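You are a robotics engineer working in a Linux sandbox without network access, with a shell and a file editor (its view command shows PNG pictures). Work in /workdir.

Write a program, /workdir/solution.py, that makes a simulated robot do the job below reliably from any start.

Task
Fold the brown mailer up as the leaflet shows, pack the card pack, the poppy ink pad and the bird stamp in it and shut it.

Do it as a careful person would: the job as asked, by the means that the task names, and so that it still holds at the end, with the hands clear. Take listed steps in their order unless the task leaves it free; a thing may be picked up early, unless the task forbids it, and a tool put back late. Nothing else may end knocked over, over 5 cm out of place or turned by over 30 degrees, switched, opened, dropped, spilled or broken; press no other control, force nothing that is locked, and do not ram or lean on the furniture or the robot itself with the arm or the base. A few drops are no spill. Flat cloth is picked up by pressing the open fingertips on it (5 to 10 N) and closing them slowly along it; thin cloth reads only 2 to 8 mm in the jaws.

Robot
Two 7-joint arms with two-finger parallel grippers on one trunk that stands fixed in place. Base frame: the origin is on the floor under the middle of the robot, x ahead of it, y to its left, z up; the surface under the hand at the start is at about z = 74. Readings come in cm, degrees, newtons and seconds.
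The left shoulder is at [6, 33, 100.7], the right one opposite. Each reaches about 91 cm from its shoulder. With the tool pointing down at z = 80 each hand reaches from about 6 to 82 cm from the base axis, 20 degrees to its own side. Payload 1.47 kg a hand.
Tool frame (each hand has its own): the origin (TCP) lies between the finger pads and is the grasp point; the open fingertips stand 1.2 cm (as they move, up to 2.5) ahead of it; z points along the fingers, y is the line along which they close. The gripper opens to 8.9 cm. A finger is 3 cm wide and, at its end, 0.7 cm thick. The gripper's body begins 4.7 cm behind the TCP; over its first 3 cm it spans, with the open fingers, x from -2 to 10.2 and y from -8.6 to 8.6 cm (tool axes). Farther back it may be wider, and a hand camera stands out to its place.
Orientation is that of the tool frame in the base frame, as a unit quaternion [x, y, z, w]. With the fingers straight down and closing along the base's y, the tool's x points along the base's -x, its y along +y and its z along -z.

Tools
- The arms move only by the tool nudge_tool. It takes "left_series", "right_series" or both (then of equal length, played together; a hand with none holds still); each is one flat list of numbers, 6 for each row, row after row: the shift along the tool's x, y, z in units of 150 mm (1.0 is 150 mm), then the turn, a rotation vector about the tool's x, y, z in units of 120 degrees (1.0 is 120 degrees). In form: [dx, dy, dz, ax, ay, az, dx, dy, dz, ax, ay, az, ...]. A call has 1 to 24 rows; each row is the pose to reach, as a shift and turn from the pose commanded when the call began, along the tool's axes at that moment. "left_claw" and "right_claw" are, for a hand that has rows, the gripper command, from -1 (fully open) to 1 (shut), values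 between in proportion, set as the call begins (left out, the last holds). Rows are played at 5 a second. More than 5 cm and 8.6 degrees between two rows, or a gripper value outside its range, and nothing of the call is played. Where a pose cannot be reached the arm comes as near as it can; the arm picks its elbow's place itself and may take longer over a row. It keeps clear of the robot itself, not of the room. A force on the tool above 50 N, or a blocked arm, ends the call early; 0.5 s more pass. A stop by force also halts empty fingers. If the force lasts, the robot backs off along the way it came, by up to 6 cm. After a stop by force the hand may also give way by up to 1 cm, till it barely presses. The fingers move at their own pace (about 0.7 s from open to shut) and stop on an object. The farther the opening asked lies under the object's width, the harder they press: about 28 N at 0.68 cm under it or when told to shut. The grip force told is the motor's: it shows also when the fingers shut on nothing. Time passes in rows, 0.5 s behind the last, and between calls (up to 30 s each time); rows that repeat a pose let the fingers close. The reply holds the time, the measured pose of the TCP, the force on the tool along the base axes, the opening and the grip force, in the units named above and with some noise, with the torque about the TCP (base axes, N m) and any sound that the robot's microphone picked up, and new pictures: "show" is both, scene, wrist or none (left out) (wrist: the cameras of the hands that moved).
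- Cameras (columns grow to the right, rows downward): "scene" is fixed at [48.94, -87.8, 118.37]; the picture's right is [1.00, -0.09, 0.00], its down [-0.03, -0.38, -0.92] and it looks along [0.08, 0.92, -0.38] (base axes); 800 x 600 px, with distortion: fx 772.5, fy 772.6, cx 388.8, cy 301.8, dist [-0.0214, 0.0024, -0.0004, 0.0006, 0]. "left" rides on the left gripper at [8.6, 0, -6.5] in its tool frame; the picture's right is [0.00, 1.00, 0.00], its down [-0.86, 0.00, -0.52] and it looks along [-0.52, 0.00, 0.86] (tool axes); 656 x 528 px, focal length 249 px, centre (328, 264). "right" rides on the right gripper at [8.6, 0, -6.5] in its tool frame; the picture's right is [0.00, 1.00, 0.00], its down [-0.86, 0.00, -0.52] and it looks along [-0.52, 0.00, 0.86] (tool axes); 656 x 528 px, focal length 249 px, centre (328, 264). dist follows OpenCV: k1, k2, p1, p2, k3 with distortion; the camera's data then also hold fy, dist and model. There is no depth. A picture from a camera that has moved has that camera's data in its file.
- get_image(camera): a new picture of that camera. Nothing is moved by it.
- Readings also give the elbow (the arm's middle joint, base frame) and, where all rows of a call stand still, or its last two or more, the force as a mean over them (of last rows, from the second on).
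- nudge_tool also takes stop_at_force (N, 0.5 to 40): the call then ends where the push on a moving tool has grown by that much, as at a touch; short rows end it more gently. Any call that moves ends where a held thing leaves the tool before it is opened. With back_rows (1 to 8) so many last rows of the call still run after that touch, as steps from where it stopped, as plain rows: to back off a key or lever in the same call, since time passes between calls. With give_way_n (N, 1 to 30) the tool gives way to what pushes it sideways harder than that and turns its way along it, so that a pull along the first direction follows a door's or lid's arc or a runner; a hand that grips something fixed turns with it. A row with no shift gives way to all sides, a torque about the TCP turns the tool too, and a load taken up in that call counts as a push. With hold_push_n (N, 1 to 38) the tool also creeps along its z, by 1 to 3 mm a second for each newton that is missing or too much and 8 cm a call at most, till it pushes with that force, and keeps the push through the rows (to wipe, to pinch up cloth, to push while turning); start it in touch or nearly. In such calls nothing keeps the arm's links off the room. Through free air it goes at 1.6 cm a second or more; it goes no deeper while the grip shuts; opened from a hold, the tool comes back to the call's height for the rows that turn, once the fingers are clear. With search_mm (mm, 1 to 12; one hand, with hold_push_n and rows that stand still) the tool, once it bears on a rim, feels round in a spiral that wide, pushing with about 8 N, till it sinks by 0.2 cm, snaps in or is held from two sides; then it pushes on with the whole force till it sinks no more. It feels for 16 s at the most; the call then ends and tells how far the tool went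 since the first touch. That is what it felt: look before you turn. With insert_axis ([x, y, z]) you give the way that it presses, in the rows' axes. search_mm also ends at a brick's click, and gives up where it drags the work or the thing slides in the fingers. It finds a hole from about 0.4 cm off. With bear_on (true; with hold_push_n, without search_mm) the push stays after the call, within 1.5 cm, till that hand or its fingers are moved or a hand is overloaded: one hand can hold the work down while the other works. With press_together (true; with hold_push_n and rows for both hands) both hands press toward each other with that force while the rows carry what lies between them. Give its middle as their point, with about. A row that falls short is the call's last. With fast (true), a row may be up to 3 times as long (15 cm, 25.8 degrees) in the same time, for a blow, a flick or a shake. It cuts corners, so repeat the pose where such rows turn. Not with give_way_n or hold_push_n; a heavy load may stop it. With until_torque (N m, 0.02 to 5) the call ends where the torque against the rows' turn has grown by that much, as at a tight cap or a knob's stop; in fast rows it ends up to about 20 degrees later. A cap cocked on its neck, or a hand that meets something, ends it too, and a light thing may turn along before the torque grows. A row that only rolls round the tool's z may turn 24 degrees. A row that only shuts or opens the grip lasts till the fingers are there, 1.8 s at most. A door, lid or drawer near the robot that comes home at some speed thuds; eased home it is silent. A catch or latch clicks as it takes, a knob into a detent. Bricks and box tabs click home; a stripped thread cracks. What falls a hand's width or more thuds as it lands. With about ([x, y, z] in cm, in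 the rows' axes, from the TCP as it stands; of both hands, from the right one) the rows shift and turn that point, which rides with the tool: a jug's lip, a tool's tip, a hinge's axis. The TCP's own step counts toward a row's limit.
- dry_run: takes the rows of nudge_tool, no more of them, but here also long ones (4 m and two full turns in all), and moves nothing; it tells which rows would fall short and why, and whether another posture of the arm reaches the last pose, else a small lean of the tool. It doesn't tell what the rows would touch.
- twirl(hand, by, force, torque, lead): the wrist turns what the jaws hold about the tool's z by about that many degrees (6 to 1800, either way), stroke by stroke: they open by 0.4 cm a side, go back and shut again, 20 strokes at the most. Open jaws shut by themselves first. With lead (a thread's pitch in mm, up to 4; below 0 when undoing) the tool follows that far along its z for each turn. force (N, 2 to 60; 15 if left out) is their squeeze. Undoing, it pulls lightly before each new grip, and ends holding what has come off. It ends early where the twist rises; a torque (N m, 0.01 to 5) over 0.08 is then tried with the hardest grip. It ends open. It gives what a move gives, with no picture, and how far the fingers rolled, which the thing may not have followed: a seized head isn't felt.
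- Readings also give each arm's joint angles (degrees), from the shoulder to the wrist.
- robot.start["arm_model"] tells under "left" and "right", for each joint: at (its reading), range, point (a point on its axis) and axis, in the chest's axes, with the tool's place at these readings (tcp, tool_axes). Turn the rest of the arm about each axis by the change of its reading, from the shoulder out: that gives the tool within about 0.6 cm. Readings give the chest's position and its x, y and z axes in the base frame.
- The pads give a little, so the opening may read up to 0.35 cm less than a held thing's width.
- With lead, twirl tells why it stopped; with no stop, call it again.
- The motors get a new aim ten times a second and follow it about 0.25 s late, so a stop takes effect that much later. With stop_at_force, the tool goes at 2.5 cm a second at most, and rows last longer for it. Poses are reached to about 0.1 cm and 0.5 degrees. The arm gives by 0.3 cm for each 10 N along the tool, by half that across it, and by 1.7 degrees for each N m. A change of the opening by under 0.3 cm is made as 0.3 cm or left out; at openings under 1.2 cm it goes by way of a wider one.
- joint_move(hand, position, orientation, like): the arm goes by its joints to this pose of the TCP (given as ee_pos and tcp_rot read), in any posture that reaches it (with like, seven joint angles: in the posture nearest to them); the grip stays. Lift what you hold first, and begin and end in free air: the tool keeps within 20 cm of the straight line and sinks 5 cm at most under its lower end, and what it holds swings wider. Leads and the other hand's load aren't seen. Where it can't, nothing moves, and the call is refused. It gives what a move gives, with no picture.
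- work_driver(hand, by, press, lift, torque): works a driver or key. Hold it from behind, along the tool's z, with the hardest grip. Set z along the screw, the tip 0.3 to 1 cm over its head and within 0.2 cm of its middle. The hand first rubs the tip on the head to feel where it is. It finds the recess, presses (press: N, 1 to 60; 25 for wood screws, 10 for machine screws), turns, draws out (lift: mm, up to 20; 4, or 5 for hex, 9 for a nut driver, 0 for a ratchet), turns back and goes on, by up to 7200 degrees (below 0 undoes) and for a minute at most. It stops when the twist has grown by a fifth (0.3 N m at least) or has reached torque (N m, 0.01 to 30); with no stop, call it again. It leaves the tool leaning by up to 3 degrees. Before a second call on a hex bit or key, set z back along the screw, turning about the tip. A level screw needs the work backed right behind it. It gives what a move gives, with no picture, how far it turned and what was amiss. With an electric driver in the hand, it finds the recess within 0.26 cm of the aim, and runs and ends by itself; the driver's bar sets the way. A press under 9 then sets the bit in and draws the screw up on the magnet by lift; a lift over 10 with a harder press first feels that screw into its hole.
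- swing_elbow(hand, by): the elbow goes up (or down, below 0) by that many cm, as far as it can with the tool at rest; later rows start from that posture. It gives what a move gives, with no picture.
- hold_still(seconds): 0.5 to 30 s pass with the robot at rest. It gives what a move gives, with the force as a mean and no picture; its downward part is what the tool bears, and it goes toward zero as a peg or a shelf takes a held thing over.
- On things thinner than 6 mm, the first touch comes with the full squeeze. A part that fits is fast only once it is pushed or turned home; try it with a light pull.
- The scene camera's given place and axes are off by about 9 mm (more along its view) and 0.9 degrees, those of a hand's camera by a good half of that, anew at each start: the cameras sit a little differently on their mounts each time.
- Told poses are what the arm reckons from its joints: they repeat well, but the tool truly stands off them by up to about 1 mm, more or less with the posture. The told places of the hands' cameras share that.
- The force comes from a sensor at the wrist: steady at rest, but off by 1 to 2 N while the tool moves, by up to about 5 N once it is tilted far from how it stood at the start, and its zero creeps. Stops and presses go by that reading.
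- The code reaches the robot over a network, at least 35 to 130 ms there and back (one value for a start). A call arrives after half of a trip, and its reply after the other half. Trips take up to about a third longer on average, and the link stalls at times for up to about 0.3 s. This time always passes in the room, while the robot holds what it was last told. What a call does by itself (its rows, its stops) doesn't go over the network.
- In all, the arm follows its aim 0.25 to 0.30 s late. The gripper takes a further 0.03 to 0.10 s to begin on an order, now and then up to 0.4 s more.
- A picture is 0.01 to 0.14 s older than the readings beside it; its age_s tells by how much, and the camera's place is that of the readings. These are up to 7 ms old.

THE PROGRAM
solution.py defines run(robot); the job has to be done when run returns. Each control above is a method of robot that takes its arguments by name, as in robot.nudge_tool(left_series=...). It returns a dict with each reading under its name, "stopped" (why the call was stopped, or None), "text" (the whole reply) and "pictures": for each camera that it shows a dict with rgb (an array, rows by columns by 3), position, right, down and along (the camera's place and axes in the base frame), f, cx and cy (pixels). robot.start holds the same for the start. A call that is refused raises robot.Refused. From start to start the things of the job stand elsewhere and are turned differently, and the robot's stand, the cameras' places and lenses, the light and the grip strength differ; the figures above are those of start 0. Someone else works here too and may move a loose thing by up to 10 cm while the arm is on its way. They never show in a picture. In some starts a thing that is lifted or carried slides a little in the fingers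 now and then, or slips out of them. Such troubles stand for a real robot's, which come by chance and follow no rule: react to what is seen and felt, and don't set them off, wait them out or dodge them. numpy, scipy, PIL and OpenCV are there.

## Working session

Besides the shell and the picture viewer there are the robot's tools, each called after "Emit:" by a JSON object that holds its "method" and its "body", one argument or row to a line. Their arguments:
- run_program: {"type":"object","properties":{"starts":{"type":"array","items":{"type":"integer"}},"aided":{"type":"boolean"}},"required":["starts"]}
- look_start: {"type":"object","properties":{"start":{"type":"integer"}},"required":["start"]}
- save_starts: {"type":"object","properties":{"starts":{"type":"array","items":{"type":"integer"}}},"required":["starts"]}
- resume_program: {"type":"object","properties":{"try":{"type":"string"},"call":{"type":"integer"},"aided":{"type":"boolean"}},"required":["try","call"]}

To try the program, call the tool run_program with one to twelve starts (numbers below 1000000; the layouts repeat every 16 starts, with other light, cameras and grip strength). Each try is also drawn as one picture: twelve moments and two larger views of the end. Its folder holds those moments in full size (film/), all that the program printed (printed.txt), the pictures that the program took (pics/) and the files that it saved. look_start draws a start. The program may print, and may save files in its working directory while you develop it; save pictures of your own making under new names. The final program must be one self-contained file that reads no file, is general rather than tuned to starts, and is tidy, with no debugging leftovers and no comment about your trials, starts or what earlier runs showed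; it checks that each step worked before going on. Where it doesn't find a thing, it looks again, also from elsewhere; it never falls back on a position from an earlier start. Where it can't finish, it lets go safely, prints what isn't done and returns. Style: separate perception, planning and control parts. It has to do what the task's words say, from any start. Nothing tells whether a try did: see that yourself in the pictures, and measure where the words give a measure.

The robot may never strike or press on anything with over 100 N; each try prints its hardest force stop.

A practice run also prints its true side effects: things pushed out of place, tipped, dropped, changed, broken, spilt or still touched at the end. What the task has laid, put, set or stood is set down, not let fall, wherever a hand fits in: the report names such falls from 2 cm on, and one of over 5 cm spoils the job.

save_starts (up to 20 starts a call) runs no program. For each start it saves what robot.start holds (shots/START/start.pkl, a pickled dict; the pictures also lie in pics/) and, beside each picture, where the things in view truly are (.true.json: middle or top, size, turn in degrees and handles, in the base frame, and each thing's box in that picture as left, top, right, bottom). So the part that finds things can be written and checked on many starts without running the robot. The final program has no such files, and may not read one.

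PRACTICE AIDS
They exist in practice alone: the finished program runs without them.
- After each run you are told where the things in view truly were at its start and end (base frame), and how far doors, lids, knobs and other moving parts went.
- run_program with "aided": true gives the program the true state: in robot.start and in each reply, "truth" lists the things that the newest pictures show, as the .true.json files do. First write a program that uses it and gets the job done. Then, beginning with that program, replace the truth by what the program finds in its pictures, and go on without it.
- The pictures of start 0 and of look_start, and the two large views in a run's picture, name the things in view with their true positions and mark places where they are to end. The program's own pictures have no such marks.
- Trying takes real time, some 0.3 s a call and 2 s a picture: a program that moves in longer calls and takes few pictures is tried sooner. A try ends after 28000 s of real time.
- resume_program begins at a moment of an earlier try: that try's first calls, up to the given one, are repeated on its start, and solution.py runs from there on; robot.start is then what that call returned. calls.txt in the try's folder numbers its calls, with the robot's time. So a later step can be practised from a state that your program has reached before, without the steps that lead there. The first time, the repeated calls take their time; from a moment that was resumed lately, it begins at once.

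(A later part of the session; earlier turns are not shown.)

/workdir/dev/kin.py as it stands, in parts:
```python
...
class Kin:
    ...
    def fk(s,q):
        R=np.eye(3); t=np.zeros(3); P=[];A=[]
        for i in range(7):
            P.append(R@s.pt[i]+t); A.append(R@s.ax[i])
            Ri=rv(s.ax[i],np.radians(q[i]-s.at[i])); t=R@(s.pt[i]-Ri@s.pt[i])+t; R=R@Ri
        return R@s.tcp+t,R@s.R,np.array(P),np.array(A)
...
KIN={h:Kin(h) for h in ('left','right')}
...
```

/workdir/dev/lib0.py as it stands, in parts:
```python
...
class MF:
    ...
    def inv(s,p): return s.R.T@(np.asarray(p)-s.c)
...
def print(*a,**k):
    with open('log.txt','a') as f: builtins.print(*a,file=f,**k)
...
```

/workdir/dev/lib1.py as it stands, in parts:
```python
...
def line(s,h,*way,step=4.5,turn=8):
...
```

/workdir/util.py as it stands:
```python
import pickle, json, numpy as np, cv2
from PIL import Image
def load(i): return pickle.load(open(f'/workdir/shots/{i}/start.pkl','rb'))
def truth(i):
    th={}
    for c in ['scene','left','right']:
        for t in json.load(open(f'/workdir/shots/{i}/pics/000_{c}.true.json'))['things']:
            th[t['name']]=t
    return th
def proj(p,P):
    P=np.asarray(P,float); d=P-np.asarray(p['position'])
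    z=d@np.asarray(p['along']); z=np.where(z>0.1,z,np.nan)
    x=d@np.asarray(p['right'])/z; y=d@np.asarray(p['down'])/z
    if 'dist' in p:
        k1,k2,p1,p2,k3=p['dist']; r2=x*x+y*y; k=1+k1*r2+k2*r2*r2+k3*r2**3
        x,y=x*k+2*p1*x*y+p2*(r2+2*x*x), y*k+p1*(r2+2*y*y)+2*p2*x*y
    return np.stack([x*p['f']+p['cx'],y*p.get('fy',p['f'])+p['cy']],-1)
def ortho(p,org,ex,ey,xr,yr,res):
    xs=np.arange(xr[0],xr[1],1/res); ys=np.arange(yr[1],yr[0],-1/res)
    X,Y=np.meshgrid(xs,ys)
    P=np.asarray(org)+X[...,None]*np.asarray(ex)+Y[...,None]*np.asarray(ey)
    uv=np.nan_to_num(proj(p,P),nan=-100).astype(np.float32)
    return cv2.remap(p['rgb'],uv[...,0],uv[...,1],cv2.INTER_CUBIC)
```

```bash
cd /workdir; for r in 018 019 020 021; do echo == $r; cut -c1-220 runs/${r}_start15/log.txt; done; tail -5 runs/020_start15/calls.txt
```

```text
== 018
press t2.9 |l tip[0.0 4.1 0.2] F[-1.2 -3.5 12.1] T[-8  5 -2] w0.0 |  c[53.8, 23.4, 74.1] y-89.0 t0
drag t6.5 |l tip[-0.0 0.2 0.3] F[-0.7 3.0 12.1] T[-12   8  -3] w0.0 |  c[50.9, 23.3, 74.1] y-89.0 t0
  SHORT left hand out of reach, a row 14 (row 14: the arm is stretched; short by 0.6 cm and 2.0 degrees)
seesaw t12.8 |l tip[-16.6 21.0 9.2] F[-0.1 0.1 0.0] T[ 7 -4  4] w0.0 |r tip[2.9 -12.3 0.3] F[3.6 -3.1 11.6] T[ 1 -2  2] w0.0 | F=-4 c[50.1, 23.4, 78.1] y-89.0 t17
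under t14.8 |l tip[-6.7 21.5 1.8] F[-4.2 5.2 1.3] T[-19 -17 -25] w0.0 |r tip[2.8 -12.8 -0.0] F[3.3 -9.0 8.2] T[-7  5 -3] w0.0 | F=-7 B=-6 lid=-5 lw=-14 c[49.4, 22.1, 78.1] y-94.0 t18
hold t18.4 |l tip[-6.4 21.4 1.6] F[-0.6 -0.1 -1.7] T[ 11 -10   3] w0.0 |r tip[2.0 -2.8 1.2] F[5.0 -3.1 16.7] T[ 2  0 -2] w0.0 | F=1 rfe=1 B=11 lid=4 lw=22 c[49.9, 21.4, 74.1] y-97.0 t0
a45 t20.5 |l tip[-6.5 17.8 10.2] F[-2.1 0.6 -2.5] T[10 -2  5] w0.0 |r tip[2.1 -2.6 1.2] F[4.7 -1.5 16.1] T[10 -3 -5] w0.0 | F=1 rfe=1 B=40 lid=7 lw=36 c[50.1, 21.3, 74.2] y-99.0 t0
a90 t22.7 |l tip[-6.5 7.0 15.5] F[-0.5 1.3 -0.4] T[10  0  5] w0.0 |r tip[2.1 -2.6 1.2] F[4.5 -0.9 15.7] T[13 -2 -4] w0.0 | F=1 rfe=1 B=90 lid=8 lw=21 c[50.1, 21.2, 74.1] y-99.0 t0
a132 t24.9 |l tip[-4.5 -0.2 9.9] F[-4.8 5.6 11.0] T[ -5 -24 -32] w0.0 |r tip[2.1 -2.6 1.2] F[4.9 -0.9 15.2] T[60  1 -4] w0.0 | F=1 rfe=1 B=132 lid=-5 lw=16 c[50.1, 21.2, 74.1] y-99.0 t0
away t27.5 |l tip[-4.2 -0.6 9.3] F[0.3 0.4 0.9] T[ 6 -2  3] w0.0 |r tip[13.5 -22.5 4.3] F[0.4 -0.0 -0.4] T[4 9 5] w0.0 | rfe=1 B=129 lid=2 lw=16 c[49.4, 21.0, 74.1] y-95.0 t0
a165 t29.6 |l tip[-3.7 -2.8 4.7] F[-4.9 -2.1 24.2] T[ 2 16  1] w0.0 |r tip[13.5 -22.5 4.3] F[0.4 -0.2 -0.5] T[7 9 4] w0.0 | rfe=1 B=143 lbe=-10 lid=55 lw=14 tuck flap=-3 c[49.3, 20.9, 74.1] y-94.0 t0
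  stopped: stopped in row 3 (left hand): the force on the tool changed by as much as was asked; the commanded pose now li
a180 t30.9 |l tip[-3.7 -2.9 4.6] F[0.2 -1.3 7.3] T[ 0 -1 -1] w0.0 |r tip[13.5 -22.4 4.3] F[0.1 -0.3 -0.8] T[10  6  2] w0.0 | rfe=1 B=144 lbe=-18 lid=50 lw=12 c[49.3, 20.9, 74.1] y-94.0 t0
held t35.5 |l tip[-3.7 -3.0 4.6] F[0.1 -1.0 6.3] T[0 1 0] w0.0 |r tip[13.5 -22.4 4.3] F[0.2 -0.5 -0.9] T[13  8  2] w0.0 | rfe=1 B=144 lbe=-19 lid=50 lw=12 c[49.3, 20.9, 74.1] y-94.0 t0
back t38.5 |l tip[-6.6 11.1 14.5] F[0.2 0.1 0.0] T[ 8 -3  3] w0.0 |r tip[13.5 -22.4 4.3] F[0.2 -0.4 -0.8] T[11  7  2] w0.0 | rfe=1 B=89 lbe=-7 lid=27 lw=12 tuck flap=-1 c[49.3, 20.9, 74.1] y-94.0 t0
free t40.0 |l tip[-18.2 11.1 22.4] F[0.1 0.3 0.1] T[ 6 -2  0] w0.0 |r tip[13.4 -22.4 4.3] F[0.1 -0.5 -0.7] T[12  5  1] w0.0 | rfe=1 B=89? lbe=-7 lid=27? lw=12 tuck flap=-1 c[49.3, 20.9, 74.1] y-94.0 t0
== 019
shutY press t4.0 |l tip[-0.0 0.0 0.2] F[-1.8 -6.0 16.7] T[-16   8   1] w0.0 |  c[53.8, 23.5, 74.1] y-89.0 t0
shutY t5.8 |l tip[-2.5 0.2 0.2] F[4.3 -1.8 13.9] T[-10 -13   9] w0.0 |  c[54.0, 25.4, 74.1] y-90.0 t0
shutY t7.6 |l tip[-5.5 0.3 0.3] F[5.4 -0.7 12.4] T[ -5 -13   7] w0.0 |  c[54.0, 27.8, 74.1] y-91.0 t0
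open2 press t11.9 |l tip[-5.9 -0.0 0.2] F[-0.2 -6.1 16.9] T[-15   2   4] w2.03 |  c[54.0, 27.8, 74.1] y-91.0 t0
open2 t13.7 |l tip[-3.4 0.3 0.2] F[-5.1 -1.7 17.8] T[-7 27  4] w2.11 |  c[54.4, 25.9, 74.1] y-90.0 t0
open2 t15.4 |l tip[-0.3 0.4 0.2] F[-5.2 -0.9 13.7] T[-11  28   4] w2.11 |  c[54.5, 23.6, 74.1] y-89.0 t0
open2 t17.0 |l tip[0.0 -2.4 0.3] F[0.1 4.9 11.7] T[-2 -3  2] w1.99 |  c[52.2, 23.2, 74.1] y-89.0 t0
open9 press t21.3 |l tip[0.1 -3.0 0.2] F[-1.0 -5.2 15.0] T[-7  1  0] w8.93 |  c[52.1, 23.2, 74.1] y-89.0 t0
open9 t22.9 |l tip[0.1 -0.1 0.1] F[0.2 -4.7 10.8] T[-3  4 -1] w9.13 |  c[54.9, 23.2, 74.1] y-89.0 t0
  stopped: stopped in row 6 (left hand): the held thing left the tool; the commanded pose is now the measured one
open9 t25.0 |l tip[-2.3 0.2 0.3] F[0.5 -0.7 2.7] T[-6 16  4] w8.93 |  c[55.2, 24.9, 74.1] y-90.0 t0
open9 t26.9 |l tip[-5.6 0.3 0.2] F[4.6 -0.1 12.1] T[-11 -26  -1] w9.01 |  c[55.2, 27.3, 74.1] y-91.0 t0
  stopped: stopped in row 1 (left hand): the held thing left the tool; the commanded pose is now the measured one
tilt press t31.5 |l tip[-5.9 0.1 0.3] F[-0.4 -3.4 12.8] T[-7 -1  5] w0.0 |  c[55.3, 27.3, 74.1] y-91.0 t0
tilt t33.3 |l tip[-3.3 0.3 0.3] F[-5.2 -0.6 11.6] T[-2  9  3] w0.0 |  c[55.6, 25.1, 74.1] y-90.0 t0
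tilt t35.0 |l tip[-0.3 0.3 0.3] F[-5.2 -1.1 12.2] T[-3  9  1] w0.0 |  c[55.8, 22.5, 74.1] y-89.0 t0
tilt t36.6 |l tip[0.0 -2.5 0.3] F[0.5 4.7 11.2] T[9 0 1] w0.0 |  c[53.7, 22.2, 74.1] y-89.0 t0
tilt t38.4 |l tip[-0.0 -5.5 0.3] F[-1.1 3.6 10.7] T[6 2 1] w0.0 |  c[51.3, 22.1, 74.1] y-88.0 t0
== 020
drag t5.4 |l tip[-0.0 -1.3 0.3] F[-0.3 3.7 11.9] T[-10   1   0] w0.0 |  c[49.6, 23.2, 74.1] y-89.0 t0
seesaw t12.1 |l tip[-17.1 21.5 1.7] F[0.0 0.1 0.3] T[ 6 -1  5] w0.0 |r tip[2.9 -10.4 0.3] F[2.4 -2.5 8.4] T[-5 -6  2] w0.0 | F=-4 B=-1 c[49.2, 23.2, 76.7] y-89.0 t12
under t13.9 |l tip[-6.5 21.4 1.7] F[-1.4 0.6 0.0] T[ 7 -6  5] w0.0 |r tip[2.9 -10.5 0.3] F[2.6 -4.8 9.3] T[-18  -5  -3] w0.0 | F=-4 B=-1 c[49.1, 21.8, 76.6] y-96.0 t12
hold t17.6 |l tip[-6.6 21.4 1.7] F[-0.4 -0.7 -2.2] T[13 -7  5] w0.0 |r tip[2.1 -3.4 1.5] F[4.4 0.1 18.1] T[20 -3  0] w0.0 | F=4 lo=1 rfe=1 ro=1 B=9 lid=2 lw=20 c[49.4, 21.5, 74.6] y-97.0 t4
a45 t20.0 |l tip[-6.7 17.8 10.3] F[-2.7 1.6 -2.3] T[10 -2  3] w0.0 |r tip[0.7 -3.4 1.6] F[3.1 -0.9 19.4] T[18  4 -5] w0.0 | F=8 lo=2 rfe=1 ro=2 B=32 lid=6 lw=45 c[49.2, 20.9, 75.0] y-107.0 t8
a90 t22.1 |l tip[-6.5 7.0 15.2] F[-0.4 1.5 -0.5] T[ 8 -3  1] w0.0 |r tip[0.8 -3.2 1.4] F[2.0 3.1 14.8] T[25  7  1] w0.0 | F=1 rfe=1 B=95 lid=6 lw=22 c[49.5, 20.6, 74.2] y-109.0 t0
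a125 t24.3 |l tip[-4.9 0.1 10.5] F[0.1 0.5 1.4] T[ 2 -4 -1] w0.0 |r tip[0.8 -3.2 1.4] F[2.1 2.7 15.0] T[26  7 -4] w0.0 | F=1 rfe=1 B=129 lid=5 lw=21 c[49.5, 20.6, 74.1] y-109.0 t0
a139 t26.5 |l tip[-4.6 -0.5 8.7] F[-1.7 5.7 17.1] T[13 -4  2] w0.0 |r tip[0.8 -3.2 1.4] F[2.2 2.1 13.8] T[ 80  19 -19] w0.0 | F=1 rfe=1 B=140 lbe=-11 rbe=-11 lid=-7 lw=21 c[49.5, 20.6, 74.1] y-109.0 t0
held t37.1 |l tip[-4.6 -0.6 8.7] F[-1.6 5.5 16.4] T[12 -2  2] w0.0 |r tip[0.8 -3.2 1.4] F[2.5 1.9 13.6] T[ 83  23 -19] w0.0 | F=1 rfe=1 B=141 lbe=-12 rbe=-12 lid=-8 lw=21 c[49.4, 20.6, 74.1] y-109.0 t0
back t39.7 |l tip[-6.5 11.8 14.5] F[-0.1 0.1 0.3] T[ 8 -2  1] w0.0 |r tip[0.8 -3.4 1.4] F[2.9 0.4 15.7] T[18  5  1] w0.0 | F=1 rfe=1 B=82 lbe=-1 rbe=-1 lid=1 lw=21 c[49.3, 20.7, 74.1] y-108.0 t0
free t41.0 |l tip[-18.1 12.4 22.6] F[-0.0 0.2 0.0] T[ 7 -4  1] w0.0 |r tip[1.4 -10.3 6.3] F[0.1 0.0 -0.3] T[1 4 2] w0.0 | F=1 rfe=1 B=81 lbe=-1? rbe=-1 lid=1 lw=21 c[49.1, 20.6, 74.1] y-108.0 t0
hold t46.0 |l tip[-12.0 2.5 0.9] F[7.0 -9.5 29.9] T[ -9 -28   0] w0.0 |r tip[-5.0 -14.6 -2.2] F[0.5 -0.2 -0.5] T[6 8 6] w0.0 | rfe=1 B=72 lbe=-1 rbe=-1? lw=21 c[47.6, 20.3, 74.2] y-111.0 t0
a24 t47.8 |l tip[-13.0 3.3 0.9] F[6.4 -5.4 29.1] T[ -2 -25   3] w0.0 |r tip[-5.0 -12.8 1.0] F[-0.3 -3.1 -3.1] T[3 2 1] w0.0 | F=24 lfe=1 lo=2 rfe=1 B=72 lbe=-1 rbe=-1? lw=21 c[47.8, 20.3, 74.5] y-111.0 t2
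a56 t49.6 |l tip[-13.0 3.3 0.9] F[6.9 -2.3 28.7] T[  5 -24   5] w0.0 |r tip[-5.0 -10.4 3.9] F[-0.3 -4.0 -2.6] T[0 8 8] w0.0 | F=55 lfe=1 lo=1 rfe=1 B=72 lbe=-1 rbe=-1? lw=21 c[47.9, 20.3, 74.4] y-110.0 t1
a100 t51.4 |l tip[-13.0 3.3 0.9] F[6.5 -2.4 28.7] T[  5 -23   2] w0.0 |r tip[-5.0 -6.4 4.9] F[1.1 -3.7 0.0] T[4 5 0] w0.0 | F=98 lfe=1 rfe=1 B=72 lbe=-1 rbe=-1? lw=21 c[47.9, 20.3, 74.2] y-110.0 t0
a138 t53.1 |l tip[-13.0 3.3 0.9] F[6.4 -2.2 28.7] T[  7 -22   1] w0.0 |r tip[-5.0 -3.2 3.3] F[-0.5 -1.5 3.2] T[12  6  4] w0.0 | F=134 B=72 lbe=-1 rbe=-1? lw=21 c[47.9, 20.3, 74.2] y-110.0 t0
held t63.8 |l tip[-13.1 3.3 0.9] F[6.2 -2.0 28.6] T[  8 -23   0] w0.0 |r tip[-5.0 -3.1 3.3] F[-0.5 -1.5 3.2] T[11  7  5] w0.0 | F=135 B=72 lbe=-1 rbe=-1? lw=21 c[48.0, 20.3, 74.2] y-110.0 t0
back t65.9 |l tip[-13.1 3.3 0.9] F[6.3 -1.9 28.6] T[  7 -25  -1] w0.0 |r tip[-4.9 -10.0 4.1] F[0.3 -0.3 -0.1] T[2 5 4] w0.0 | F=80 B=72 lbe=-1 rbe=-1? lw=21 c[48.0, 20.3, 74.2] y-110.0 t0
  SHORT left hand out of reach, a row 3 (row 3: joint 2, 7 at its end (1 is at the shoulder); short by 2.1 cm and 1.0 degrees)
free t67.9 |l tip[-20.7 2.6 5.8] F[0.0 -0.1 0.0] T[ 9 -2  3] w0.0 |r tip[-0.6 -11.0 8.9] F[-0.2 -0.4 -0.2] T[ 4  0 -2] w0.0 | F=79 B=71 lbe=-1 rbe=-1? lw=21 c[48.2, 21.1, 74.2] y-110.0 t0
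pinch t78.7 |l tip[-3.5 -6.3 3.2] F[0.3 0.2 0.1] T[ 3  5 -3] w0.27 | F=90 B=70 lbe=-1 rbe=-1? lw=21 c[48.0, 21.3, 74.2] y-110.0 t0
seat t79.5 |l tip[-3.5 -6.2 3.2] F[3.5 -4.0 15.6] T[-15   1   1] w0.31 | F=91 B=70 lbe=-1 rbe=-1? lw=21 c[48.1, 21.3, 74.2] y-110.0 t0
ear90 t84.2 |l tip[-3.8 -5.6 3.2] F[-2.2 3.5 9.3] T[ -8 -10  56] w0.35 |r tip[1.0 -10.9 -0.9] F[19.2 -19.0 2.9] T[ 18  23 -33] w0.0 | F=90 rfe=2 B=70 lbe=-1 rbe=-1? lw=21? c[48.9, 21.8, 74.1] y-108.0 t0
  stopped: stopped in row 5 (right hand): the force on the tool passed its limit at 53 N (the readings are from after the
ear145 t86.0 |l tip[-3.9 -5.8 3.2] F[0.2 -0.2 3.4] T[ 1 15  9] w0.27 |r tip[-1.9 -12.0 -1.6] F[1.2 -1.5 0.3] T[-3  8  5] w0.0 | F=90 rfe=1 B=70 lbe=-1 rbe=-1? lw=21 c[48.7, 21.7, 74.2] y-109.0 t0
out t91.7 |l tip[-3.8 -5.7 3.1] F[0.8 -0.1 1.7] T[ 8  8 -2] w0.27 |r tip[21.1 -2.3 2.6] F[-0.2 0.2 -0.8] T[-4 12  5] w0.0 | F=90 rfe=17 B=70 lbe=-1 rbe=-1 lw=21? c[48.7, 21.6, 74.2] y-109.0 t0
ear90 t96.0 |l tip[-3.5 -6.1 3.1] F[-1.2 -0.6 1.6] T[ 4  0 -1] w0.27 |r tip[10.2 3.0 2.5] F[0.7 0.5 -0.5] T[-2  8  3] w0.0 | F=90 rfe=17 B=87 lbe=-1 rbe=86 lw=21? c[48.7, 21.6, 74.1] y-109.0 t0
ear145 t97.5 |l tip[-3.5 -6.1 3.1] F[-1.2 0.4 1.2] T[ 5  3 15] w0.31 |r tip[6.2 2.4 2.6] F[1.1 -0.2 -0.4] T[-4 11  3] w0.0 | F=90 rfe=17 B=78 lbe=-1? rbe=142 lw=21? c[48.8, 21.6, 74.1] y-109.0 t0
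out t103.3 |l tip[-3.5 -6.1 3.1] F[-0.3 0.1 1.9] T[  7 -23   0] w0.27 |r tip[21.1 2.4 2.5] F[-0.1 0.1 -0.4] T[-3  8  4] w0.0 | F=90 rfe=17 B=75 lbe=-1 rbe=81 lw=21? c[48.7, 21.6, 74.2] y-109.0 t0
== 021
drag t6 |l[0.0 -1.3 0.3] F[-1.1 2.6 15.9] j-137 | c=(49.6, 23.2, -89.0, 0)
seesaw t12 |l[-3.0 -10.3 0.3] F[-2.7 -14.1 47.2] j-63 |r[17.1 20.5 4.4] F[0.0 0.1 -0.7] j-133 | F=-5 lfe=2 c=(48.9, 23.2, -89.0, 16)
  STOP stopped in row 4 (left hand): the force on the tool passed its limit a [] []
under t13 |l[-3.0 -10.3 0.3] F[0.4 -4.3 14.9] j-62 |r[13.7 20.6 4.4] F[-0.7 0.9 -0.9] j-132 | B=-2 c=(48.9, 23.2, -89.0, 15)
hold t17 |l[1.0 -0.0 1.2] F[-0.3 2.5 9.0] j-1 |r[13.8 20.6 4.2] F[0.5 -0.3 -2.6] j-132 | F=1 B=13 lid=6 rw=16 c=(49.2, 23.3, -89.0, 0)
a50 t20 |l[0.9 -0.1 1.2] F[-2.8 -1.4 11.3] j-1 |r[8.7 16.7 10.3] F[0.9 1.8 -1.0] j-175 | B=46 lid=8 c=(48.8, 23.6, -86.0, 0)
a90 t22 |l[0.9 -0.1 1.2] F[-3.3 -1.3 11.6] j-1 |r[8.6 7.7 14.9] F[0.5 1.4 -0.2] j-175 | B=87
  STOP  [('right', 'row 2 (row 2: joint 5, 7 at its end (1 is at the shoulder); short by 1.1 cm and 5.0 degrees)')] [[95.2, 107.8, -94.2, 115.9, 175.4, 97.4, -175.4]]
a120 t23 |l[0.9 -0.1 1.2] F[-3.3 -1.5 11.8] j-1 |r[8.6 7.7 14.8] F[0.3 1.2 -0.3] j-175 | 
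  STOP  [('left ', "row 6 (row 6: the arm would meet the robot's body; short by 1.1 cm and 0.0 degrees)")] [[16.8, -33.8, -52.5, 173.0, -158.3, 5.5, -59.7]]
away t25 |l[-13.2 -13.9 6.4] F[0.4 0.1 0.5] j-60 |r[8.6 7.7 14.8] F[0.2 0.2 -1.0] j-175 | B=46 lid=2 rw=6 c=(39.1, 28.9, -112.0, 1)
  STOP  [('right', 'row 1 (row 1: joint 5, 7 at its end (1 is at the shoulder); short by 1.8 cm and 7.0 degrees)')] [[96.2, 108.1, -94.2, 116.6, 175.2, 96.5, -175.6]]
a145 t26 |l[-13.2 -13.8 6.4] F[0.3 -0.1 0.2] j-60 |r[8.6 7.5 14.9] F[0.0 0.4 -0.8] j-176 | c=(39.1, 28.9, -112.0, 2)
held t36 |l[-13.2 -13.8 6.4] F[0.4 -0.1 0.4] j-60 |r[8.5 7.5 14.9] F[-0.1 0.3 -0.9] j-176 | 
  STOP  [('right', 'row 1 (row 1: joint 5, 7 at its end (1 is at the shoulder); short by 1.9 cm and 8.0 degrees)')] [[96.6, 108.2, -94.3, 117.0, 175.1, 96.5, -175.8]]
back t37 |l[-13.2 -13.8 6.4] F[0.3 -0.3 0.4] j-60 |r[8.6 7.4 15.0] F[-0.2 -0.1 -0.6] j-176 | 
free t39 |l[-13.2 -13.8 6.4] F[0.3 -0.2 0.4] j-60 |r[19.2 4.2 19.1] F[0.2 0.1 -0.6] j-176 | B=35 c=(39.0, 28.9, -113.0, 0)
  REACH right 66.6
  STOP  [('right', "row 3 (row 3: the arm would meet the robot's body; short by 4.0 cm and 4.0 degrees)")] [[114.7, 105.5, -98.7, 146.3, 157.0, 107.9, -174.1]]
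hold t43 |l[-13.3 1.3 1.4] F[5.5 -11.0 29.4] j35 |r[18.3 15.3 18.3] F[-0.3 0.1 -0.8] j-174 | lid=0 c=(39.6, 29.1, -113.0, 0)
  REACH right 65.9
  STOP  [('right', "row 1 (row 1: the arm would meet the robot's body; short by 4.4 cm and 6.0 degrees)")] [[114.6, 105.5, -98.7, 146.3, 157.0, 107.9, -174.1]]
a56 t45 |l[-12.9 0.8 1.4] F[5.1 -10.7 29.3] j35 |r[18.7 14.9 18.3] F[-0.2 0.0 -0.7] j-174 | 
  REACH right 64.4
  STOP  [('right', "row 1 (row 1: the arm would meet the robot's body; short by 4.2 cm and 7.0 degrees)")] [[114.8, 105.5, -98.6, 146.3, 157.1, 107.8, -174.1]]
a142 t46 |l[-12.9 0.8 1.4] F[4.9 -10.4 29.3] j35 |r[18.6 14.8 18.3] F[-0.0 0.1 -0.5] j-174 | 
held t56 |l[-12.9 0.8 1.4] F[5.0 -9.9 29.0] j35 |r[18.7 14.8 18.3] F[0.0 0.2 -0.5] j-174 | 
  REACH right 64.3
  STOP  [('right', "row 1 (row 1: the arm would meet the robot's body; short by 3.9 cm and 7.0 degrees)")] [[114.7, 105.5, -98.6, 146.3, 157.1, 107.8, -174.1]]
back t57 |l[-12.9 0.8 1.4] F[4.8 -10.0 29.1] j35 |r[18.7 14.8 18.3] F[0.1 0.1 -0.4] j-174 | 
  STOP  [('left ', 'row 1 (row 1: joint 5, 6 at its end (1 is at the shoulder); short by 0.8 cm and 0.0 degrees)')] [[140.3, -79.6, -152.7, 46.9, -175.5, -94.8, 41.3]]
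free t58 |l[-15.4 1.0 2.3] F[0.4 0.1 -0.1] j41 |r[20.8 15.0 19.4] F[-0.3 0.1 -0.6] j-175 | c=(40.0, 29.7, -114.0, 0)
  STOP  [('left ', 'row 19 (row 19: joint 3, 7 at its end (1 is at the shoulder); short by 0.3 cm and 3.0 degrees)')] [[144.3, -33.3, -172.9, 94.3, -166.0, -77.2, 176.4]]
  STOP  [('left ', 'row 1 (row 1: joint 3, 7 at its end (1 is at the shoulder); short by 2.4 cm and 7.0 degrees)')] [[144.5, -32.9, -173.5, 95.6, -165.5, -76.4, 176.2]]
seat t65 |l[-12.3 -5.8 13.1] F[0.2 0.2 0.2] j176 | 
  STOP  [('right', "row 1 (row 1: the arm would meet the robot's body; short by 4.4 cm and 2.0 degrees)")] [[113.9, 105.4, -100.8, 149.4, 155.2, 111.9, -174.8]]
  STOP  [('right', "row 1 (row 1: the arm would meet the robot's body; short by 4.3 cm and 2.0 degrees)")] [[113.9, 105.4, -100.8, 149.4, 155.1, 111.9, -174.8]]
  STOP  [('right', "row 1 (row 1: the arm would meet the robot's body; short by 4.2 cm and 2.0 degrees)")] [[113.9, 105.4, -100.8, 149.4, 155.2, 111.9, -174.8]]
ear145 t67 |l[-12.3 -5.8 13.1] F[0.1 0.3 0.3] j176 |r[21.2 15.3 19.4] F[0.0 0.2 -0.7] j-175 | 
  STOP  [('right', "row 1 (row 1: the arm would meet the robot's body; short by 4.3 cm and 2.0 degrees)")] [[113.9, 105.4, -100.8, 149.4, 155.1, 111.9, -174.8]]
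out t72 |l[-12.3 -5.8 13.1] F[0.0 0.2 0.3] j176 |r[21.2 15.3 19.4] F[0.1 0.1 -0.6] j-175 | 
  STOP  [('right', "row 1 (row 1: the arm would meet the robot's body; short by 2.2 cm and 1.0 degrees)")] [[116.5, 116.6, -96.8, 150.7, 165.3, 111.2, -165.4]]
  STOP  [('right', "row 1 (row 1: the arm would meet the robot's body; short by 4.4 cm and 2.0 degrees)")] [[116.5, 116.6, -96.8, 150.6, 165.3, 111.2, -165.6]]
ear145 t74 |l[-12.3 -5.9 13.1] F[0.1 0.2 0.0] j176 |r[20.9 14.6 17.3] F[-0.2 0.0 -0.5] j-166 | 
  STOP  [('right', "row 1 (row 1: the arm would meet the robot's body; short by 4.2 cm and 2.0 degrees)")] [[116.5, 116.6, -96.8, 150.6, 165.3, 111.2, -165.6]]
out t78 |l[-12.3 -5.8 13.1] F[-0.0 0.1 0.0] j176 |r[20.9 14.6 17.3] F[-0.1 0.1 -0.5] j-166 | 
  STOP  [('left ', 'row 1 (row 1: joint 3, 7 at its end (1 is at the shoulder); short by 1.4 cm and 4.0 degrees)'), ('right', "row 1 (row 1: the arm would meet the robot's body; short by 0.8 cm and 5.0 degrees)")] [[144.
tilt t79 |l[-12.0 -5.9 12.8] F[-0.1 -0.2 0.3] j176 |r[20.9 14.6 17.3] F[-0.1 0.1 -0.6] j-166 | 
  STOP  [('right', "row 1 (row 1: the arm would meet the robot's body; short by 1.6 cm and 7.0 degrees)")] [[116.4, 116.6, -96.8, 150.6, 165.3, 111.2, -165.6]]
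under t80 |l[-12.3 -5.8 13.1] F[0.0 0.2 0.0] j176 |r[20.9 14.6 17.3] F[-0.1 0.2 -0.6] j-166 | 
  STOP  [('right', "row 1 (row 1: the arm would meet the robot's body; short by 1.5 cm and 7.0 degrees)")] [[116.4, 116.6, -96.8, 150.6, 165.3, 111.2, -165.6]]
up t81 |l[-12.3 -5.8 13.1] F[0.0 0.2 0.0] j176 |r[20.9 14.6 17.3] F[-0.1 0.3 -0.6] j-166 | 
  STOP  [('right', "row 1 (row 1: the arm would meet the robot's body; short by 4.0 cm and 6.0 degrees)")] [[116.4, 116.6, -96.8, 150.6, 165.3, 111.2, -165.6]]
roll60 t82 |l[-12.3 -5.8 13.1] F[0.2 0.2 0.1] j176 |r[20.9 14.6 17.3] F[-0.2 0.2 -0.7] j-166 | 
  STOP  [('right', "row 1 (row 1: the arm would meet the robot's body; short by 3.2 cm and 7.0 degrees)")] [[116.3, 116.8, -97.3, 150.4, 164.7, 111.3, -165.2]]
roll90 t83 |l[-12.3 -5.8 13.1] F[0.1 0.3 0.0] j176 |r[20.8 14.5 17.3] F[0.0 0.0 -0.5] j-165 | 
open t84 |l[-12.3 -5.8 13.1] F[0.2 0.3 -0.1] j176 |r[21.0 14.5 17.4] F[-0.1 0.1 -0.5] j-165 w5.5 | 
  STOP  [('right', "row 1 (row 1: the arm would meet the robot's body; short by 1.0 cm and 3.0 degrees)")] [[116.3, 116.8, -97.3, 150.4, 164.7, 111.3, -165.2]]
down t85 |l[-12.3 -5.8 13.1] F[0.1 0.3 -0.1] j176 |r[21.0 14.5 17.4] F[0.1 0.0 -0.5] j-165 w5.5 | 
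  STOP  [('right', "row 1 (row 1: the arm would meet the robot's body; short by 3.0 cm and 8.0 degrees)")] [[116.3, 116.8, -97.3, 150.4, 164.7, 111.3, -165.2]]
w3 t86 |l[-12.3 -5.8 13.1] F[0.1 0.2 -0.2] j176 |r[20.7 14.5 17.3] F[-0.0 0.1 -0.5] j-165 w2.96 | 
shut t88 |l[-12.3 -5.8 13.1] F[0.0 0.2 -0.1] j176 |r[20.8 14.5 17.3] F[0.0 0.0 -0.5] j-165 | 
open t90 |l[-12.3 -5.8 13.1] F[0.0 0.4 -0.2] j176 |r[20.7 14.5 17.3] F[0.0 0.0 -0.4] j-165 w3.0 | 
  STOP  [('right', "row 1 (row 1: the arm would meet the robot's body; short by 2.6 cm and 8.0 degrees)")] [[116.3, 116.8, -97.3, 150.4, 164.7, 111.3, -165.2]]
free t91 |l[-12.3 -5.8 13.1] F[0.1 0.3 0.0] j176 |r[20.7 14.5 17.3] F[0.0 -0.1 -0.4] j-165 w3.0 | 
42 101.1 s get_image
43 103.3 s nudge_tool
44 103.3 s get_image
45 103.4 s get_image
46 103.5 s get_image
```

View /workdir/runs/020_start15/film.png

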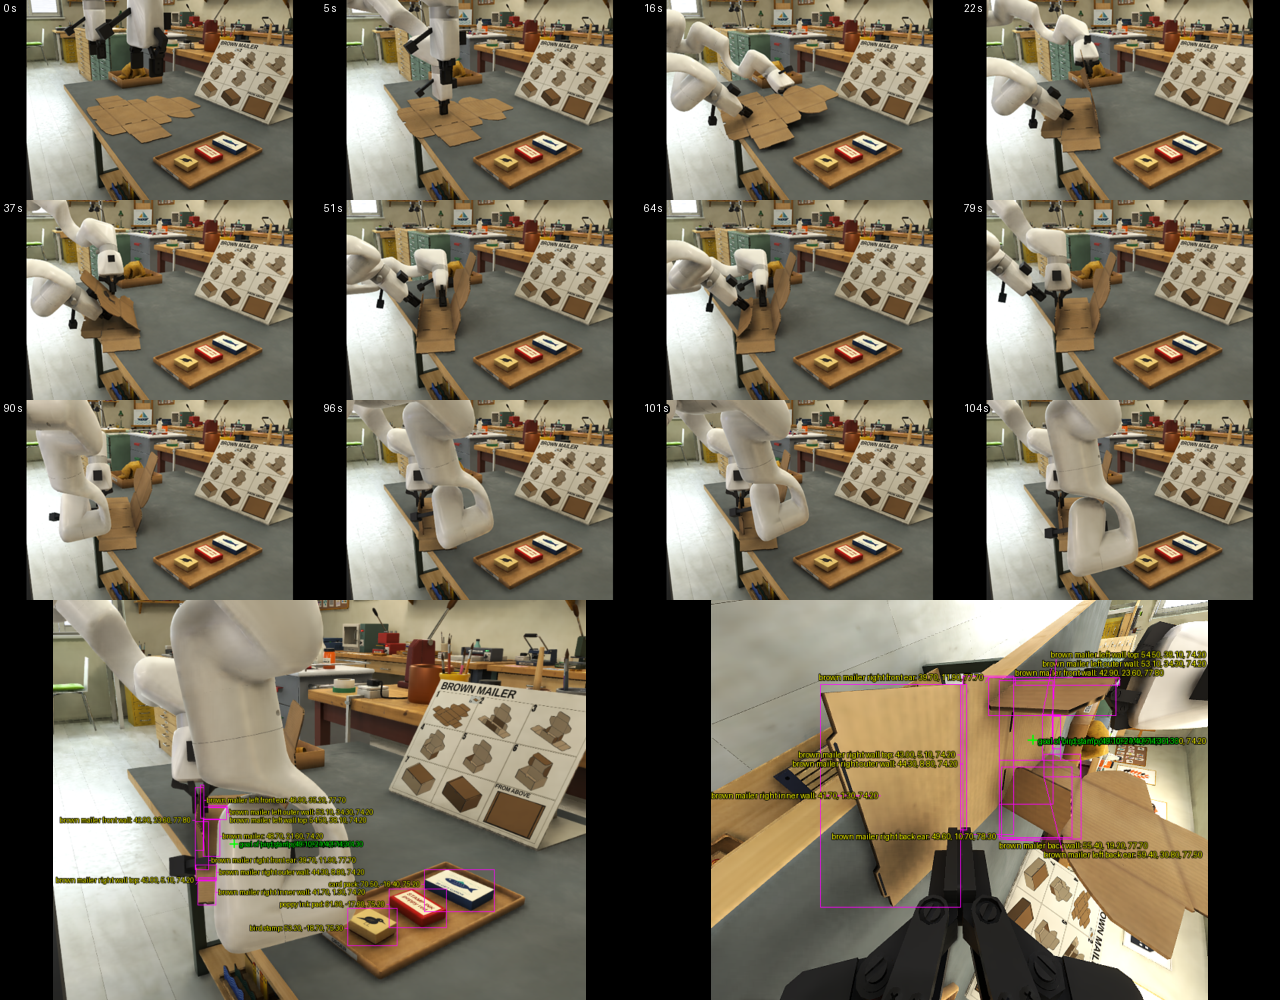

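```bash
cd /workdir; cat > dev/fitik.py <<'E'
import sys; sys.path.insert(0,'dev')
from kin import *
np.set_printoptions(precision=0,suppress=True,linewidth=200)
REC=pickle.load(open('runs/023_start15/rec.pkl','rb'))
def track(K,q,poses,W=np.ones(7),pull=None,g=0,sub=2,c0=None):
    q=np.array(q,float)
    for p,R in poses:
        for it in range(8):
            pp,RR,P,A=K.fk(q)
            e=np.r_[p-pp,25*Rot.from_matrix(R@RR.T).as_rotvec()]
            J=np.vstack([np.cross(A,pp-P).T,25*A.T])
            Ji=(W[:,None]*J.T)@np.linalg.inv((J*W)@J.T+np.eye(6)*.3)
            n=np.linalg.norm(e); dq=np.degrees(Ji@(e*min(1,2.5/max(n,1e-9))))
            if pull is not None and it<4: dq+=(np.eye(7)-Ji@J)@pull(q)*g
            q=np.clip(q+dq,K.rng[:,0],K.rng[:,1])
    return q
for h in ('left','right'):
    K=KIN[h]; mid=K.rng.mean(1); half=(K.rng[:,1]-K.rng[:,0])/2
    print(h,K.at)
    for r in REC:
        q1=np.array(r['rep'][h+'_joint angles']); q=track(K,r['q0'][h],r[h])
        print(len(r[h]),q1,q-q1,np.array(r['rep'][h+'_elbow']))
E
python3 dev/fitik.py
```

```text
left [  28.   -0.    4.  116.   -0.   64. -147.]
4 [ 109.  -22. -102.  132.  -30.   47. -151.] [ 1.  1. -1.  0.  2. -1. -1.] [ 15.  43. 127.]
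7 [  44.  -33.  -53.  168.  -42.   21. -103.] [ 0.  0.  0. -0.  1.  0. -0.] [ -0.  45. 127.]
6 [  80.  -50. -105.  155.  -49.    3. -156.] [-0. -0. -0. -0.  0. -0. -0.] [  7.  57. 118.]
12 [  93.  -55. -110.  117.   -5.   58. -106.] [ 0.  0. -0.  0.  0. -0. -1.] [ 12.  58. 116.]
12 [ 78.   5. -95. 140.  36.  54. -42.] [ 0.  0.  0.  0.  0. -0. -0.] [ 11.  32. 130.]
12 [ 81.  27. -95. 140.  57.  67.  39.] [-0.  0. -0.  0.  0.  0. -0.] [ 13.  21. 127.]
12 [ -2.  46. -43.  96.  64. 103. -64.] [ 0.  0. -0. -0.  0.  0.  0.] [ 30.  37. 118.]
4 [ 18.  24. -50. 129.  60.  88. -68.] [-0.  0. -0.  0.  0.  0. -0.] [ 22.  32. 126.]
12 [ -17.   46.  -36.   89.   54.  105. -157.] [ 0. -0. -0.  0.  0. -0.  0.] [ 28.  43. 118.]
7 [ -48.   14.   29.  126.   27.   55. -175.] [ 49.  -1. -51.  -1.  12.   5.   0.] [ 15.  40. 128.]
7 [ -55.    7.   54.  134.   -9.   42. -173.] [ 9. -1. -9. -0.  2. -0. -2.] [ 13.  36. 129.]
2 [ -49.    8.   56.  133.  -10.   43. -165.] [-1.  0.  0. -0. -0. -0. -0.] [ 14.  36. 129.]
right [  83.  -43.  -49.  118.  -31.   93. -140.]
12 [  66.   31.  -50.  111.   55.   55. -105.] [ 0. -0. -0.  0.  0. -0. -0.] [ 17. -18. 124.]
8 [  30.   58.  -21.   81.  113.   73. -133.] [ 1.  0. -1.  0.  0.  0.  0.] [ 31. -21. 112.]
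4 [  44.   39.  -27.   88.   93.   69. -117.] [-0.  0.  0. -0. -0.  0.  0.] [ 24. -20. 121.]
4 [  62.   16.  -27.  120.   89.   48. -122.] [-0.  0.  0.  0.  0.  0. -0.] [ 14. -23. 128.]
12 [ -15.   13.   61.  153.   10.  -15. -144.] [ 94.  -6. -87. -14.  91.  21. -31.] [ 16. -31. 129.]
4 [ 134.   48.  -64.  133.   73.    3. -158.] [-56. -20.  62. -11.  22. -36. -16.] [ -7. -13. 119.]
8 [ -35.   61.   66.  136.  -42.   -2. -132.] [-0.  0.  0. -0.  1.  1. -1.] [ 31. -44. 113.]
4 [ -25.   78.   70.  103.  -38.   20. -141.] [ 0. -0. -0. -0.  1. -0. -0.] [ 34. -41. 105.]
12 [ -6.  28.  51. 123.  -5.  23. -48.] [ 0.  0. -0.  0.  0. -0. -1.] [ 23. -31. 125.]
12 [ 11.  21.  34. 123.  18.  24.  25.] [-0.  0.  0. -0. -0.  0.  0.] [ 20. -27. 126.]
12 [ 31.  21.  16. 119.  29.  26. 109.] [-0.  0.  0. -0. -1.  0.  0.] [ 18. -24. 126.]
34 [   2.    2.   23.  107.   -1.   71. -156.] [-1.  0.  2. -0. -0.  0.  0.] [ 12. -31. 130.]
```

```bash
cd /workdir; cat > /tmp/o.py <<'E'
import sys; sys.path.insert(0,'/workdir')
from util import *
acc=[]
for i in range(16):
    s=load(i); t=truth(i); m=t['brown mailer']; a=np.radians(m['yaw'])
    p=s['pictures']['left']; print(i,np.round(p['position'],0),m['centre'],m['yaw'],m.get('size'))
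for k,v in truth(15).items(): print(k,{a:b for a,b in v.items() if a not in('name','box')})
E
python3 /tmp/o.py
```

```text
0 [ 37.   8. 104.] [54.5, 7.8, 74.1] -60.0 [19.6, 12.3, 0.3]
1 [ 35.  17. 112.] [57.9, 19.8, 74.1] -87.0 [19.6, 12.3, 0.3]
2 [ 39.  24. 107.] [53.1, 26.3, 74.1] -106.0 [19.6, 12.3, 0.3]
3 [ 35.  15. 108.] [54.8, 18.1, 74.1] -100.0 [19.6, 12.3, 0.3]
4 [ 35.  16. 110.] [55.2, 17.9, 74.1] -58.0 [19.6, 12.3, 0.3]
5 [ 39.  26. 109.] [53.1, 24.2, 74.1] -118.0 [19.6, 12.3, 0.3]
6 [ 34.  17. 112.] [57.8, 17.0, 74.1] -55.0 [19.6, 12.3, 0.3]
7 [ 37.  21. 115.] [56.9, 24.1, 74.1] -62.0 [19.6, 12.3, 0.3]
8 [ 29.  12. 114.] [52.7, 9.4, 74.1] -123.0 [19.6, 12.3, 0.3]
9 [ 34.  19. 114.] [52.7, 21.3, 74.1] -100.0 [19.6, 12.3, 0.3]
10 [ 40.  12. 111.] [52.3, 16.2, 74.1] -114.0 [19.6, 12.3, 0.3]
11 [ 40.  21. 106.] [52.5, 19.5, 74.1] -69.0 [19.6, 12.3, 0.3]
12 [ 36.  11. 109.] [57.7, 14.1, 74.1] -37.0 [19.6, 12.3, 0.3]
13 [ 50.  30. 104.] [56.3, 26.2, 74.1] -107.0 [19.6, 12.3, 0.3]
14 [ 35.  15. 109.] [54.1, 18.4, 74.1] -78.0 [19.6, 12.3, 0.3]
15 [ 36.  26. 105.] [53.7, 23.5, 74.1] -89.0 [19.6, 12.3, 0.3]
brown mailer {'centre': [53.7, 23.5, 74.1], 'size': [19.6, 12.3, 0.3], 'yaw': -89.0, 'tilt': 0, 'foot_top_z': [74.0, 74.3]}
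card pack {'centre': [70.5, -16.4, 75.2], 'size': [8.5, 5.5, 1.6], 'yaw': -80.0, 'tilt': 0, 'foot_top_z': [74.4, 76.0]}
brown mailer inside {'top': [54.1, 23.5, 74.3], 'size': [15.2, 9.6], 'yaw': -89.0}
poppy ink pad {'centre': [61.6, -17.6, 75.2], 'size': [7.0, 4.6, 1.6], 'yaw': -87.0, 'tilt': 0, 'foot_top_z': [74.4, 76.0]}
bird stamp {'centre': [53.2, -18.7, 75.3], 'size': [5.0, 4.2, 1.8], 'yaw': -77.0, 'tilt': 0, 'foot_top_z': [74.4, 76.2]}
brown mailer front wall {'centre': [44.0, 23.3, 74.1], 'moves': 'turns', 'axis': [-0.01, 1.0, 0.0], 'pivot': [47.6, 23.4, 74.1], 'now': 0.0, 'shut_open': [90.0, 0.0]}
brown mailer left front ear {'centre': [43.9, 35.6, 74.1], 'handles': [[44.3, 37.8, 74.1]], 'moves': 'turns', 'axis': [1.0, 0.01, 0.0], 'pivot': [43.7, 32.8, 74.1], 'now': -0.0, 'shut_open': [90.0, 0.0]}
brown mailer left outer wall {'centre': [53.5, 37.0, 74.1], 'moves': 'turns', 'axis': [1.0, 0.01, 0.0], 'pivot': [53.6, 33.3, 74.1], 'now': 0.0, 'shut_open': [90.0, 0.0]}
brown mailer right front ear {'centre': [44.2, 11.1, 74.1], 'handles': [[44.6, 8.9, 74.1]], 'moves': 'turns', 'axis': [-1.0, -0.01, 0.0], 'pivot': [44.0, 13.8, 74.1], 'now': -0.0, 'shut_open': [90.0, 0.0]}
brown mailer left wall top {'centre': [53.5, 40.9, 74.1], 'moves': 'turns', 'axis': [1.0, 0.01, 0.0], 'pivot': [53.5, 40.6, 74.1], 'now': 0.0, 'shut_open': [90.0, 0.0]}
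brown mailer right outer wall {'centre': [53.9, 10.0, 74.1], 'moves': 'turns', 'axis': [-1.0, -0.01, 0.0], 'pivot': [53.9, 13.6, 74.1], 'now': 0.0, 'shut_open': [90.0, 0.0]}
brown mailer back wall {'centre': [63.5, 23.6, 74.1], 'moves': 'turns', 'axis': [0.01, -1.0, 0.0], 'pivot': [59.9, 23.5, 74.1], 'now': -0.0, 'shut_open': [90.0, 0.0]}
order tray {'centre': [62.1, -17.5, 74.6], 'size': [15.0, 29.0, 1.3], 'yaw': -83.0, 'tilt': 0, 'foot_top_z': [74.0, 75.3]}
brown mailer left inner wall {'centre': [53.4, 44.9, 74.1], 'handles': [[53.4, 47.7, 74.1]], 'moves': 'turns', 'axis': [1.0, 0.01, 0.0], 'pivot': [53.5, 41.3, 74.1], 'now': 0.0, 'shut_open': [90.0, 0.0]}
brown mailer left back ear {'centre': [63.2, 35.9, 74.1], 'handles': [[62.8, 38.0, 74.1]], 'moves': 'turns', 'axis': [1.0, 0.01, 0.0], 'pivot': [63.5, 33.1, 74.1], 'now': 0.0, 'shut_open': [90.0, 0.0]}
brown mailer right inner wall {'centre': [54.0, 2.1, 74.1], 'handles': [[54.0, -0.8, 74.1]], 'moves': 'turns', 'axis': [-1.0, -0.01, 0.0], 'pivot': [54.0, 5.7, 74.1], 'now': 0.0, 'shut_open': [90.0, 0.0]}
```

```bash
cd /workdir; cat > /tmp/o.py <<'E'
import sys; sys.path.insert(0,'/workdir')
from util import *
RES=24; XR=(-27,27); YR=(-15,34)
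def O(i,c):
    s=load(i); m=truth(i)['brown mailer']; a=np.radians(m['yaw'])
    im=ortho(s['pictures'][c],[*m['centre'][:2],74.3],[np.cos(a),np.sin(a),0],[-np.sin(a),np.cos(a),0],XR,YR,RES).astype(np.float32)
    return im
ims=[O(i,'left') for i in (13,2,15,5,9,11,3,14)]
def feat(im): return cv2.GaussianBlur((im[...,0]-im[...,2])/(im.sum(2)+30)+.3*im.mean(2)/im.mean(),(0,0),2)
sc=O(15,'scene')
out=ims[0]
g=np.clip(out*1.3,0,255).astype(np.uint8)[...,::-1].copy()
for x in range(-26,27,2):
    u=int((x-XR[0])*RES); cv2.line(g,(u,0),(u,g.shape[0]),(255,255,0) if x%10==0 else (120,120,0),1); cv2.putText(g,str(x),(u+1,12),0,.4,(0,255,255),1)
for y in range(-14,34,2):
    v=int((YR[1]-y)*RES); cv2.line(g,(0,v),(g.shape[1],v),(255,255,0) if y%10==0 else (120,120,0),1); cv2.putText(g,str(y),(1,v-1),0,.4,(0,255,255),1)
g=cv2.addWeighted(g,.4,np.clip(out*1.3,0,255).astype(np.uint8)[...,::-1].copy(),.6,0)
cv2.imwrite('/workdir/v/o13.png',g)
E
python3 /tmp/o.py
```

```text
(no output)
```

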